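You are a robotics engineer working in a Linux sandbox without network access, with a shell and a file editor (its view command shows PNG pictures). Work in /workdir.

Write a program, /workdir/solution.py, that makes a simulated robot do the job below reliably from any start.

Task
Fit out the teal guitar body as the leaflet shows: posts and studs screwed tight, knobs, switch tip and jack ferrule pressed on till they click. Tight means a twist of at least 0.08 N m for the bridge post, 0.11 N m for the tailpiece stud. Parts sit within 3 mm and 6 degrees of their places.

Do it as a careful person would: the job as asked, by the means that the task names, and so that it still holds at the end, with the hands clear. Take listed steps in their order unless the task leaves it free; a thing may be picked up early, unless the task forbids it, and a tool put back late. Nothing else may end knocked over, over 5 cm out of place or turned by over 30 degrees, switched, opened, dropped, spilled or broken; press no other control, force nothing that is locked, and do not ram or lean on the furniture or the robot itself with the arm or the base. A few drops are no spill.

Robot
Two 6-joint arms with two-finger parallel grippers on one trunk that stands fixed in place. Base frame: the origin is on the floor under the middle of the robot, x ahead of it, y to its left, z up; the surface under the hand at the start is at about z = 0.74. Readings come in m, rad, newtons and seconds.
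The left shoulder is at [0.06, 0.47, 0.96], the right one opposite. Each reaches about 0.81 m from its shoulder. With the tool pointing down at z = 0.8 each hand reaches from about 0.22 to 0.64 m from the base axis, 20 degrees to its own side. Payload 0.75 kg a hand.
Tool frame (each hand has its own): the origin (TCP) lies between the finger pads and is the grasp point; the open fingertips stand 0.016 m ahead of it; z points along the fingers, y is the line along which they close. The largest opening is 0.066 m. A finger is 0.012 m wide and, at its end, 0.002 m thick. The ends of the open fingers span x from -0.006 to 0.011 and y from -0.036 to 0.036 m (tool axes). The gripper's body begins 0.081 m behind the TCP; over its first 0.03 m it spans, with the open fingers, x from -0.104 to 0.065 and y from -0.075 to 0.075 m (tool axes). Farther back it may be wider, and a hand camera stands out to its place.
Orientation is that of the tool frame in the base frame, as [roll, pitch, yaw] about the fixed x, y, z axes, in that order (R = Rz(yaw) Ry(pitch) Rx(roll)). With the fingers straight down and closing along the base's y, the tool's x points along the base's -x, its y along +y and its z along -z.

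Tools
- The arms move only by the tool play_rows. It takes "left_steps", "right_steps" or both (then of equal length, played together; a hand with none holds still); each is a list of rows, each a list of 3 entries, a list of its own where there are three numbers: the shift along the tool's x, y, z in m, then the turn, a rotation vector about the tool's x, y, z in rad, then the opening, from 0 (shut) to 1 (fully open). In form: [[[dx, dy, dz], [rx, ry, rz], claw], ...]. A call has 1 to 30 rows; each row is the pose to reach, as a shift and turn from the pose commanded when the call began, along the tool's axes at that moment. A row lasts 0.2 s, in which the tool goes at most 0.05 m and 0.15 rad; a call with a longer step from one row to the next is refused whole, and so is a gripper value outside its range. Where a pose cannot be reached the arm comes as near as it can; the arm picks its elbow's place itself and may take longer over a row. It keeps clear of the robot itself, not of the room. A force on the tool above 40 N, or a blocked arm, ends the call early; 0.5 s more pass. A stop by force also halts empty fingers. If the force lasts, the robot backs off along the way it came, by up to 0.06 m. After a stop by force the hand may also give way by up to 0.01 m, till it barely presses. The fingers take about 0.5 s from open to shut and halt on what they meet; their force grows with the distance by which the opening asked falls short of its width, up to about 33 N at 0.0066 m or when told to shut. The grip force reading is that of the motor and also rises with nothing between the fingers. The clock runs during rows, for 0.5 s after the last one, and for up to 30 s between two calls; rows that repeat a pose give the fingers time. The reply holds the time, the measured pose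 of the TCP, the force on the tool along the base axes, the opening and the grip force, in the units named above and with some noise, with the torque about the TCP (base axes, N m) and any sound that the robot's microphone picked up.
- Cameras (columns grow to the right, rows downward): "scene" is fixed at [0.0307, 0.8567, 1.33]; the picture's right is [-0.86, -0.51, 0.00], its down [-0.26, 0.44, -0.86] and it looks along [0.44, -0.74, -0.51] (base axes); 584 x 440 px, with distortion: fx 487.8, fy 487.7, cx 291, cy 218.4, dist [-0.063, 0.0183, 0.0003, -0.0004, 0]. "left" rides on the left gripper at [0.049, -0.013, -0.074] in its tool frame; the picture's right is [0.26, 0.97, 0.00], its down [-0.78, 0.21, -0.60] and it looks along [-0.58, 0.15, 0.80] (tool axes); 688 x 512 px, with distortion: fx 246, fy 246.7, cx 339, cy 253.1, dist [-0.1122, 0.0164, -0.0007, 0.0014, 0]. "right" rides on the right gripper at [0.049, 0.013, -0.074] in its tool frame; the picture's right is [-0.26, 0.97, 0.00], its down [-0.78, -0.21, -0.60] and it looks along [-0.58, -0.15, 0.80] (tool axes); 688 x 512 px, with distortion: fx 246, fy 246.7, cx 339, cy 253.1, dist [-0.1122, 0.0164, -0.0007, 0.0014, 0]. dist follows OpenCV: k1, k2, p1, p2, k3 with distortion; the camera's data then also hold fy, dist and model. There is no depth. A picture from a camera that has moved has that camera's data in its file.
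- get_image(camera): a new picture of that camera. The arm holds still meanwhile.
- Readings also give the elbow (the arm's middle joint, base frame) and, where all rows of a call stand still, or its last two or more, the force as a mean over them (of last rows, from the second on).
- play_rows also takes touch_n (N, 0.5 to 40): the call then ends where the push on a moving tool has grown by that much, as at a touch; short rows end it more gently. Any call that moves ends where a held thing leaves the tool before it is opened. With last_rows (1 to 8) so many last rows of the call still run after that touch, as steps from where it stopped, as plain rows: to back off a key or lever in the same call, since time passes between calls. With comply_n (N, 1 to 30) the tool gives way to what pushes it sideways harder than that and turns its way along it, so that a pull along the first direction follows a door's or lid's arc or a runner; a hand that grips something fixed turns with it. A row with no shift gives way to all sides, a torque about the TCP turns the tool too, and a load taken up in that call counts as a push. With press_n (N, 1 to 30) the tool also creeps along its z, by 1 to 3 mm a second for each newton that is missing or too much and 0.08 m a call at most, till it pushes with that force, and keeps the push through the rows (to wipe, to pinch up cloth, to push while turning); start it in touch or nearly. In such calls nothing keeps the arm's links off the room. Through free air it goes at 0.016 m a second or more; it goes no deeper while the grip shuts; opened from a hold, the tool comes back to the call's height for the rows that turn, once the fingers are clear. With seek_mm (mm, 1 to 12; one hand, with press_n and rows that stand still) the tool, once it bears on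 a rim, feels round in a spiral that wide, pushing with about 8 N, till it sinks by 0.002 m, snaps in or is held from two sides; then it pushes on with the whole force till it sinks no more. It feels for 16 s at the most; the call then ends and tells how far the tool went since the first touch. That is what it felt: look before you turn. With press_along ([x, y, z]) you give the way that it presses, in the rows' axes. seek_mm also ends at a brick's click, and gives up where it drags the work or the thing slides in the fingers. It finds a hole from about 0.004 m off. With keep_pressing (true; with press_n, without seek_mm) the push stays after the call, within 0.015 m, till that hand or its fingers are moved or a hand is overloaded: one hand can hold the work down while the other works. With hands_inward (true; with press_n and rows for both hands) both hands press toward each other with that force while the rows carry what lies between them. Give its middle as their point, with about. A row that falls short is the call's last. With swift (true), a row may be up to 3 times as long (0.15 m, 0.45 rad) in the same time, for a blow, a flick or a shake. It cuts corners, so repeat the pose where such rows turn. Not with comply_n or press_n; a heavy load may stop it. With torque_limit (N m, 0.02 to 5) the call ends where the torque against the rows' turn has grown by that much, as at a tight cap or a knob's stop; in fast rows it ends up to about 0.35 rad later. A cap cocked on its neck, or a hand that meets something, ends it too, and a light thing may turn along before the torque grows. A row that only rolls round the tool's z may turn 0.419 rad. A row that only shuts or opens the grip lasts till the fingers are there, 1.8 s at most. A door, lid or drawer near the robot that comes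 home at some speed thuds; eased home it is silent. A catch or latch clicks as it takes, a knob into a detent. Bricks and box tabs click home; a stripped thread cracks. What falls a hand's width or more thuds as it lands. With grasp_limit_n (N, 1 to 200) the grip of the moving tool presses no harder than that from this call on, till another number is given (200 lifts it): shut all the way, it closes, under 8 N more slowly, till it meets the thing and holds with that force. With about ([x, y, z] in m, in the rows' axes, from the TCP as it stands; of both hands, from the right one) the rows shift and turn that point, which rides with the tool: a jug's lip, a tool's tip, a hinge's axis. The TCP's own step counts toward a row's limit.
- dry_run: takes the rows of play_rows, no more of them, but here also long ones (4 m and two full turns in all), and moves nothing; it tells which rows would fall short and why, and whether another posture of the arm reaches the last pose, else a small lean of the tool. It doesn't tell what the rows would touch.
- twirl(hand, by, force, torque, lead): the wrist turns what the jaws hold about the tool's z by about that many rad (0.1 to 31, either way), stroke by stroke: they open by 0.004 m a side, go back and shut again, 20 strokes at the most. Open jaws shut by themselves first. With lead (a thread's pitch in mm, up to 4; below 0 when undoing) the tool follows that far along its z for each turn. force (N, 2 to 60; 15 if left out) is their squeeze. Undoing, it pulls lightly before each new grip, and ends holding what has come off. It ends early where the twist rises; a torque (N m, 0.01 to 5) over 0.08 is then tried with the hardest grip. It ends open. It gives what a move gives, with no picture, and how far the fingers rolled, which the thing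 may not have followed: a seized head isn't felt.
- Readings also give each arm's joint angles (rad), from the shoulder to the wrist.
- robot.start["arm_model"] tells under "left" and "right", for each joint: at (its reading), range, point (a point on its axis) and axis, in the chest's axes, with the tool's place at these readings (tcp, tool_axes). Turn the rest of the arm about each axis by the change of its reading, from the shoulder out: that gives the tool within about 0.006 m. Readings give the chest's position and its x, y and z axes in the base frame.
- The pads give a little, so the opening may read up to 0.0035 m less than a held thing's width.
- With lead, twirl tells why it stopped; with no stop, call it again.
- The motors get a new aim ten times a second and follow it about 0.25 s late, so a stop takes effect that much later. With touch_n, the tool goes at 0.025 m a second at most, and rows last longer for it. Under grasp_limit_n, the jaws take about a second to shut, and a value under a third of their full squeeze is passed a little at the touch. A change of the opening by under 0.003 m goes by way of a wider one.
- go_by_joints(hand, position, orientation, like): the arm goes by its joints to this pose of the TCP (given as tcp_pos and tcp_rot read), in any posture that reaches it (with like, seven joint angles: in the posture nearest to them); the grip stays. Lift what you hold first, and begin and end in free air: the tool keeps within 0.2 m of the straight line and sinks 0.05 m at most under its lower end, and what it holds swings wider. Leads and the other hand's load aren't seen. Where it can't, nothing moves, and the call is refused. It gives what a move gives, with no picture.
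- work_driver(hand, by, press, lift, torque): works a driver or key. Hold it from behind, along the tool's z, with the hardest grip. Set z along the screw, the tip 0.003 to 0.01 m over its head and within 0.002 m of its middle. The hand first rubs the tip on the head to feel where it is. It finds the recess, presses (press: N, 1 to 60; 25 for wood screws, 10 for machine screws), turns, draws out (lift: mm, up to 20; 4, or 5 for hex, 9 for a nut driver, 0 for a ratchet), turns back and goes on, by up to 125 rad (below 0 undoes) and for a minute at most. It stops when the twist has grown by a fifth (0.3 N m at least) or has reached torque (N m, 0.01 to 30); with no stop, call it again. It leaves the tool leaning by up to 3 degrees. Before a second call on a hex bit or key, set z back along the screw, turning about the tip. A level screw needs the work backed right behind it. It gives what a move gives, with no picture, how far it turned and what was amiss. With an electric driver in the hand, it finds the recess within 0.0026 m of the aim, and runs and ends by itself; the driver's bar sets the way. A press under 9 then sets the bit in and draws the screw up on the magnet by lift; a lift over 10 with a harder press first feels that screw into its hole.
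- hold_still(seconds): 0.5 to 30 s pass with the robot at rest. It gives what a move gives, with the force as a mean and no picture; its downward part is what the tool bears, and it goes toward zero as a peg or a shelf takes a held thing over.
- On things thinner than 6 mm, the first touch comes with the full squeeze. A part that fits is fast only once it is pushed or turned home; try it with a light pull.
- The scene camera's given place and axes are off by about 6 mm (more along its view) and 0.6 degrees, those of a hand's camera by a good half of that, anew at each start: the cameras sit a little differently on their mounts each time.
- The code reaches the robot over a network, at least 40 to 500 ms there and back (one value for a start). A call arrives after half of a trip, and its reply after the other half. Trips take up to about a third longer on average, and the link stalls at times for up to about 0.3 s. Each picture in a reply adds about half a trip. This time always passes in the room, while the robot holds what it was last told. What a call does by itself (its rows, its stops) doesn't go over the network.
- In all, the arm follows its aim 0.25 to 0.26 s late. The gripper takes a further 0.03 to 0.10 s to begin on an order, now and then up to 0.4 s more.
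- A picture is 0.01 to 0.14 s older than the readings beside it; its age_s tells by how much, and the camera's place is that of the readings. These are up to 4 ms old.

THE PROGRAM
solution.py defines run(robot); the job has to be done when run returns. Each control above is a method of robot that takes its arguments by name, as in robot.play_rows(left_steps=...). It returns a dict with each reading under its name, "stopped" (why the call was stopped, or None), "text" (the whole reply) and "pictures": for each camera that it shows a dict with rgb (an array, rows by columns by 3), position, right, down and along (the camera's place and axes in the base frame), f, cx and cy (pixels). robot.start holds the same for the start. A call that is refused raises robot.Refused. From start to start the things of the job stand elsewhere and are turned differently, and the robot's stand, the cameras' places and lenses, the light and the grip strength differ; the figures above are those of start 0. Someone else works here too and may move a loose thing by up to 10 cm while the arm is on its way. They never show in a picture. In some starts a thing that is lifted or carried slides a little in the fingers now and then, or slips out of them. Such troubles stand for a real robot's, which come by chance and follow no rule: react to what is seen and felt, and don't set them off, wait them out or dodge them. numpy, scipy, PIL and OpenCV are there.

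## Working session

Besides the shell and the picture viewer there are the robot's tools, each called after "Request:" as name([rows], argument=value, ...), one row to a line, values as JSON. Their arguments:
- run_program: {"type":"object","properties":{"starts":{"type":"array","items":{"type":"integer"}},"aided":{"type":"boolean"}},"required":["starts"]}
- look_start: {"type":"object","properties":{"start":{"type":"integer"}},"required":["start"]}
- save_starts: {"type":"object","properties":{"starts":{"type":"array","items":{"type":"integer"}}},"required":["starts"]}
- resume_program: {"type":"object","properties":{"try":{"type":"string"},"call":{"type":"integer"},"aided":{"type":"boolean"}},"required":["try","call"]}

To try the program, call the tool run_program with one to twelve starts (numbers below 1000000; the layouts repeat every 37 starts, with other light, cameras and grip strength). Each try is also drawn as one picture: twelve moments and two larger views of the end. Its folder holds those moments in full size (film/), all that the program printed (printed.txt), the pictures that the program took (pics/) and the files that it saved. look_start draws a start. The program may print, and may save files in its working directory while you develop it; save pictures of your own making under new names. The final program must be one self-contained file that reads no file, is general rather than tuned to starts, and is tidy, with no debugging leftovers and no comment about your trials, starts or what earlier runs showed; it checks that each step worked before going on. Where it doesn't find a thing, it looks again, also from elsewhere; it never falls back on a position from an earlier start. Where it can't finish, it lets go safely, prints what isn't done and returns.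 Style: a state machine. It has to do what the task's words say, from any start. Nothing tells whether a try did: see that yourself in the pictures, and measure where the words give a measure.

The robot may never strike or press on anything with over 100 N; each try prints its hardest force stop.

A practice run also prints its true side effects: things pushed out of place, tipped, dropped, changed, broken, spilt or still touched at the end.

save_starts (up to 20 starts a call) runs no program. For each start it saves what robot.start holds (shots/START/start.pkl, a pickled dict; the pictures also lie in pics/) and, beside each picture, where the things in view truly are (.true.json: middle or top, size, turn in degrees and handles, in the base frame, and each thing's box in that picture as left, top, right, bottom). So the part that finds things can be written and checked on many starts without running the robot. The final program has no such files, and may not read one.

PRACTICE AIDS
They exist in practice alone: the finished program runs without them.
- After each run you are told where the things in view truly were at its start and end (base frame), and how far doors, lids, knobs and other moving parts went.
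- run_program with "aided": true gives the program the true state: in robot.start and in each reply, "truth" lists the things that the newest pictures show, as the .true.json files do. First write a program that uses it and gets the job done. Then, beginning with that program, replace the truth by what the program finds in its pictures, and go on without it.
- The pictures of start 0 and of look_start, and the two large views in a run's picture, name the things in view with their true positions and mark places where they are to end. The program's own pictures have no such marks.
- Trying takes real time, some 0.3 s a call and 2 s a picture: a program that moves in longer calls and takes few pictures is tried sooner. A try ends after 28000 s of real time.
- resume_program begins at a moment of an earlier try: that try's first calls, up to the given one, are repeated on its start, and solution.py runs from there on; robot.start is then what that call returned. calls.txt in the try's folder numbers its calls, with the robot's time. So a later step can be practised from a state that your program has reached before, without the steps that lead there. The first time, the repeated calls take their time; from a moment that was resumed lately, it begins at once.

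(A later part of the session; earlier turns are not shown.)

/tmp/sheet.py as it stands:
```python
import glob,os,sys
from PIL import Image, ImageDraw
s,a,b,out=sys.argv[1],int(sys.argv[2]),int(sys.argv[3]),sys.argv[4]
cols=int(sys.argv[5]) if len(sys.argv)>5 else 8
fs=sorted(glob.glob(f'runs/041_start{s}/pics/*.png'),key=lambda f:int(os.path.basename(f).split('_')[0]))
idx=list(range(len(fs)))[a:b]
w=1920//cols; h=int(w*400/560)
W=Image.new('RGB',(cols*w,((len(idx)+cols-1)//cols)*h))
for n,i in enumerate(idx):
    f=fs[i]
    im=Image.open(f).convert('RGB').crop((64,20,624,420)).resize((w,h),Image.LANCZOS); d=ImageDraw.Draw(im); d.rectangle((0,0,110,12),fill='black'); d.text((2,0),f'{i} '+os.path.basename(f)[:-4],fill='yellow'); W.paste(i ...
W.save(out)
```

View /tmp/s0.png

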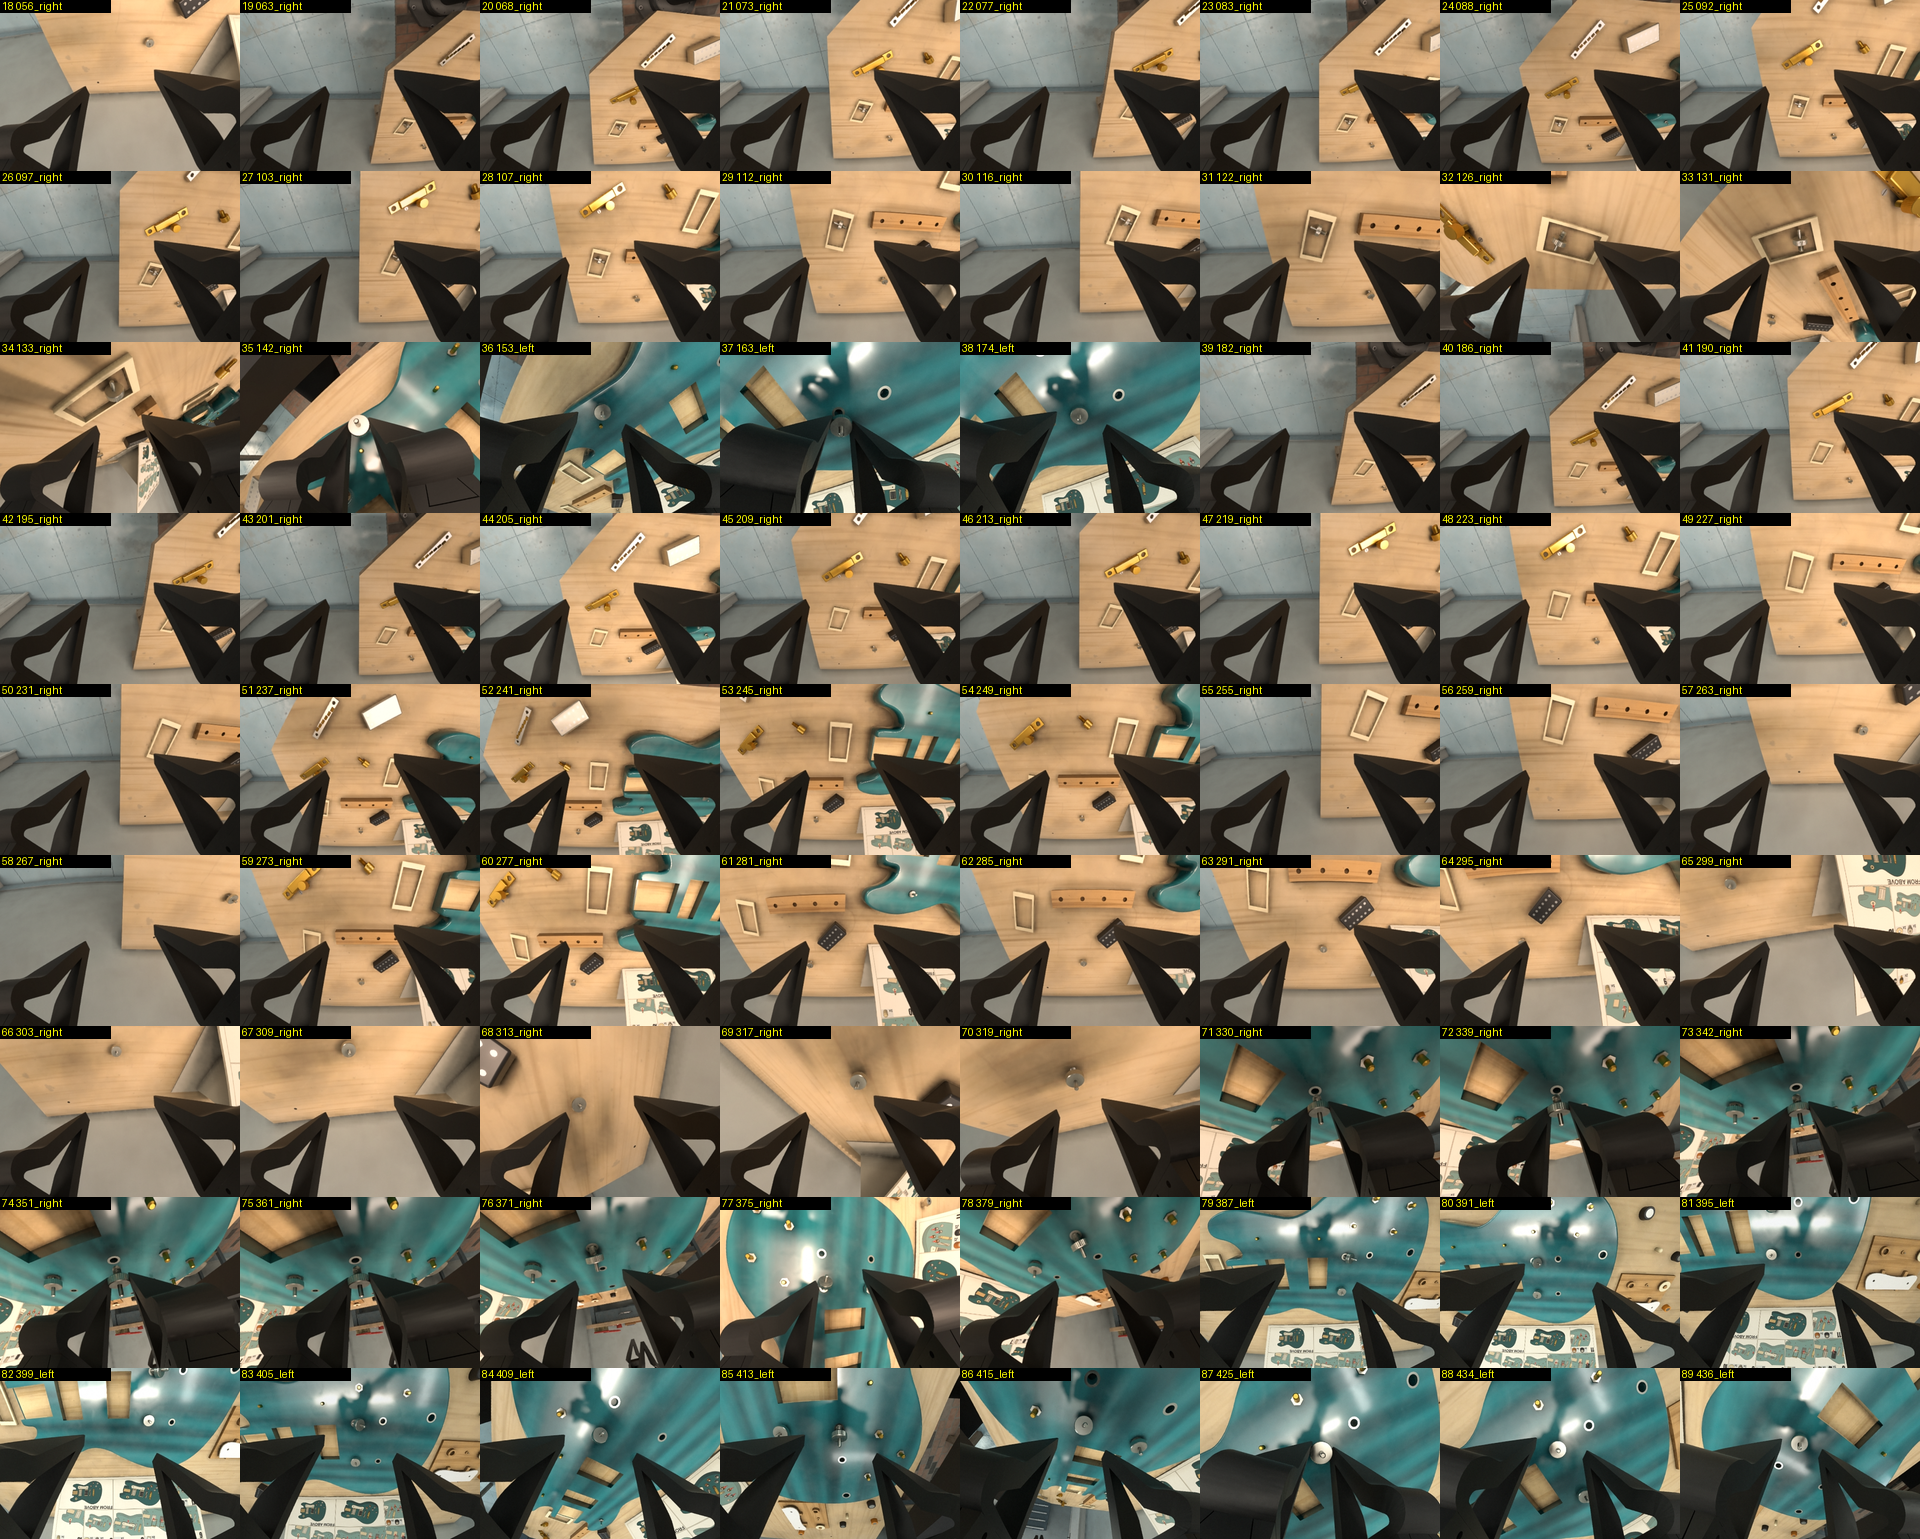

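View /tmp/s1.png

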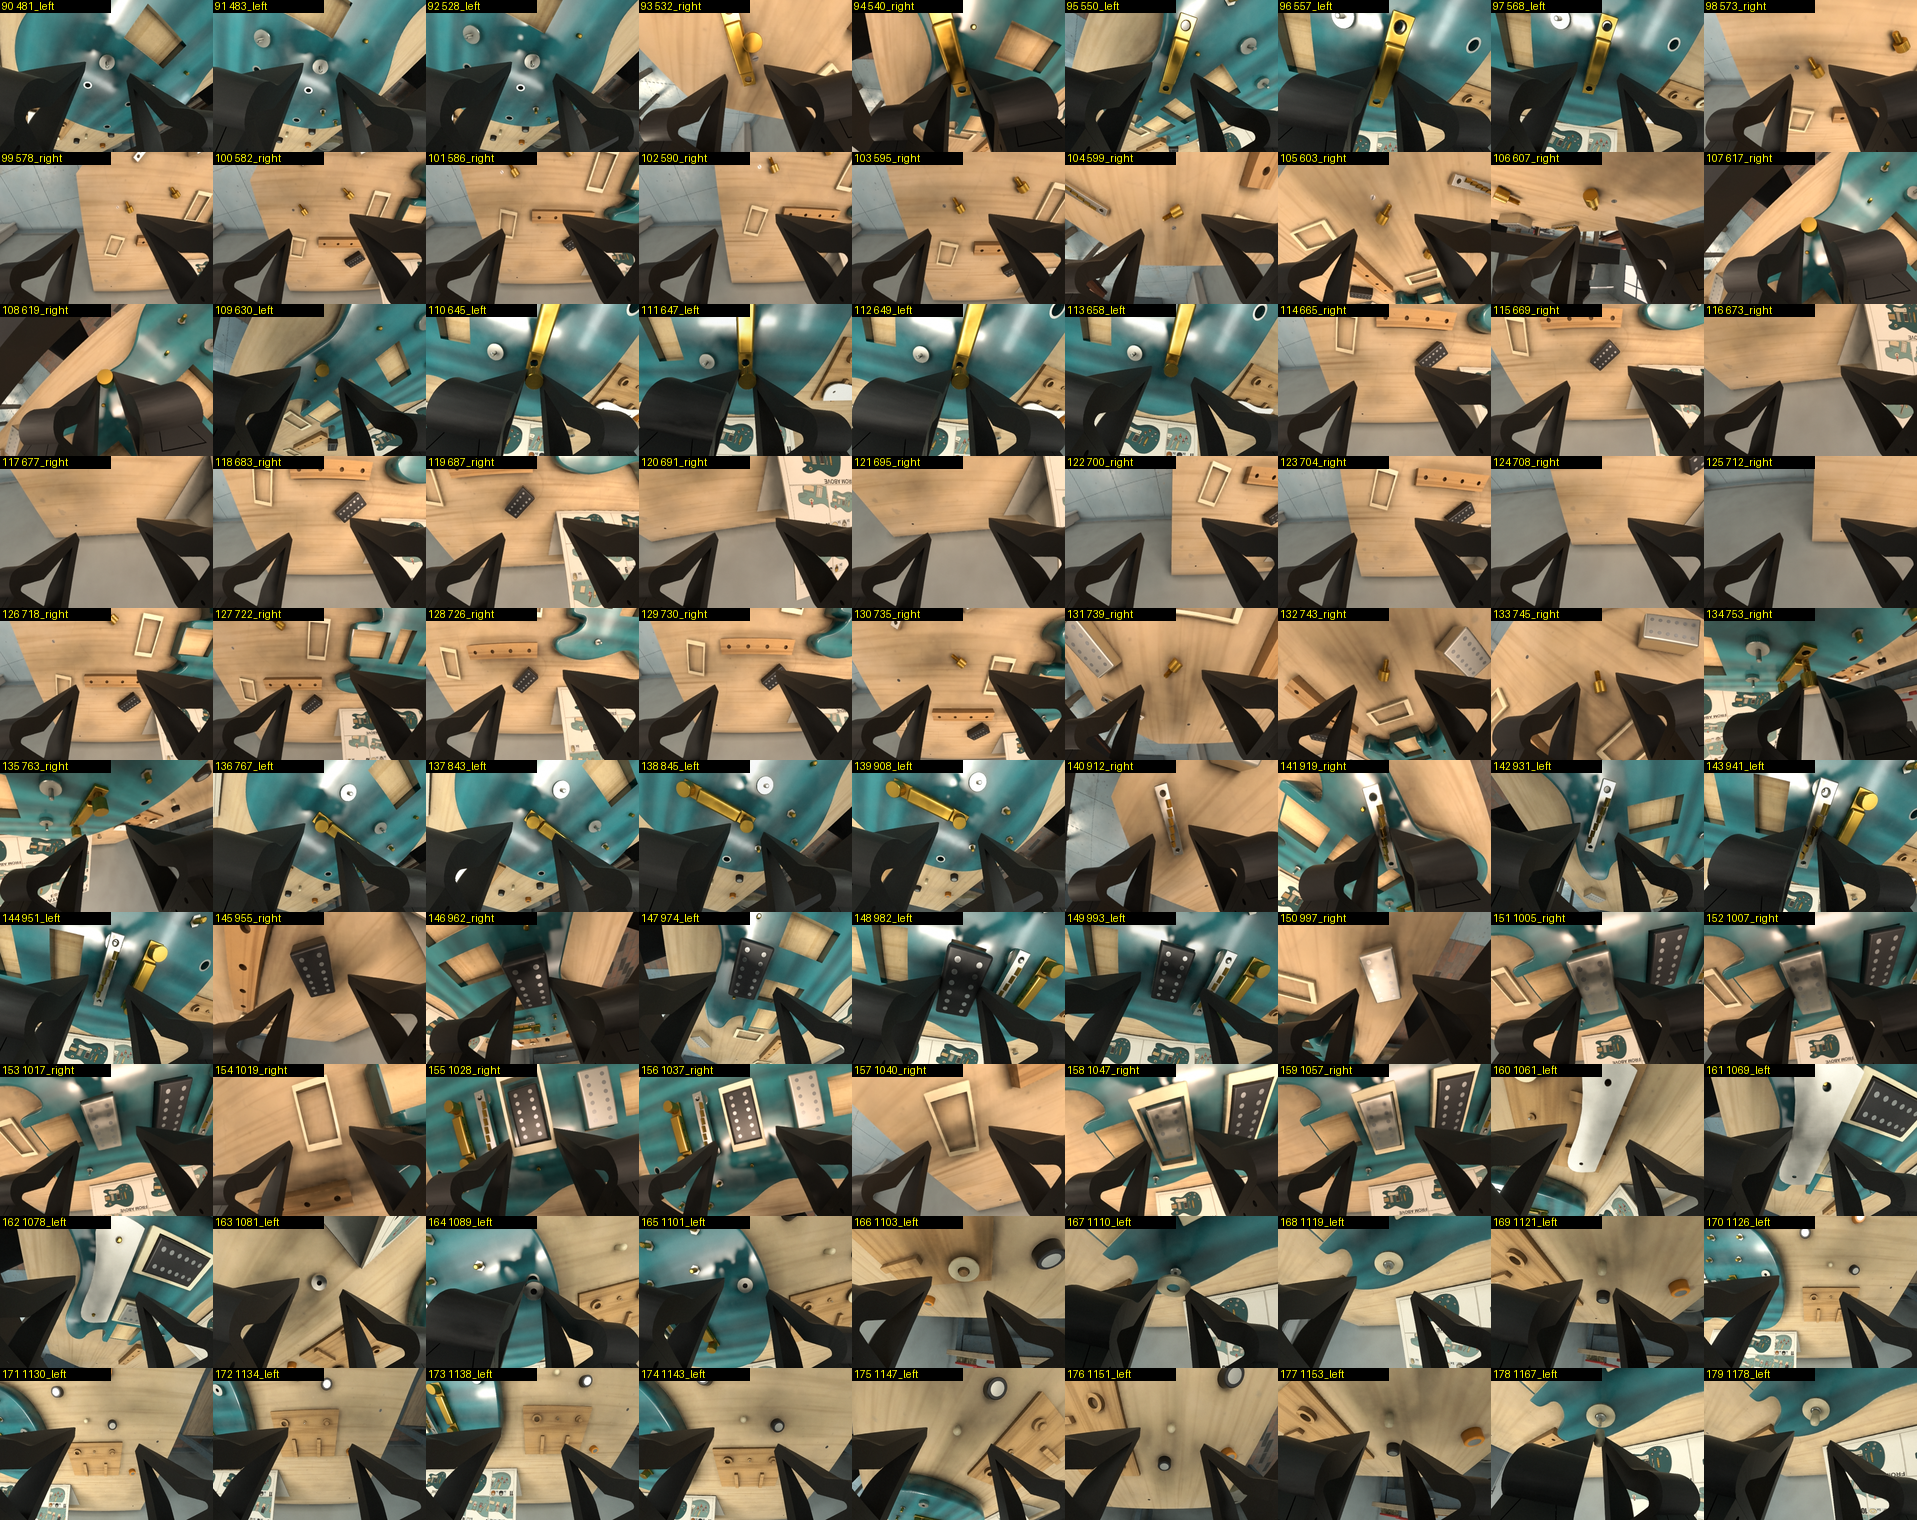

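```bash
cd /workdir; python3 /tmp/sheet.py 1012 14 149 /tmp/s0.png 11; python3 /tmp/sheet.py 1024 14 146 /tmp/s1.png 11; python3 /tmp/sheet.py 1015 14 124 /tmp/s2.png 10; python3 /tmp/sheet.py 1006 14 114 /tmp/s3.png 10; python3 /tmp/sheet.py 1027 14 114 /tmp/s4.png 10
```

```text
(no output)
```

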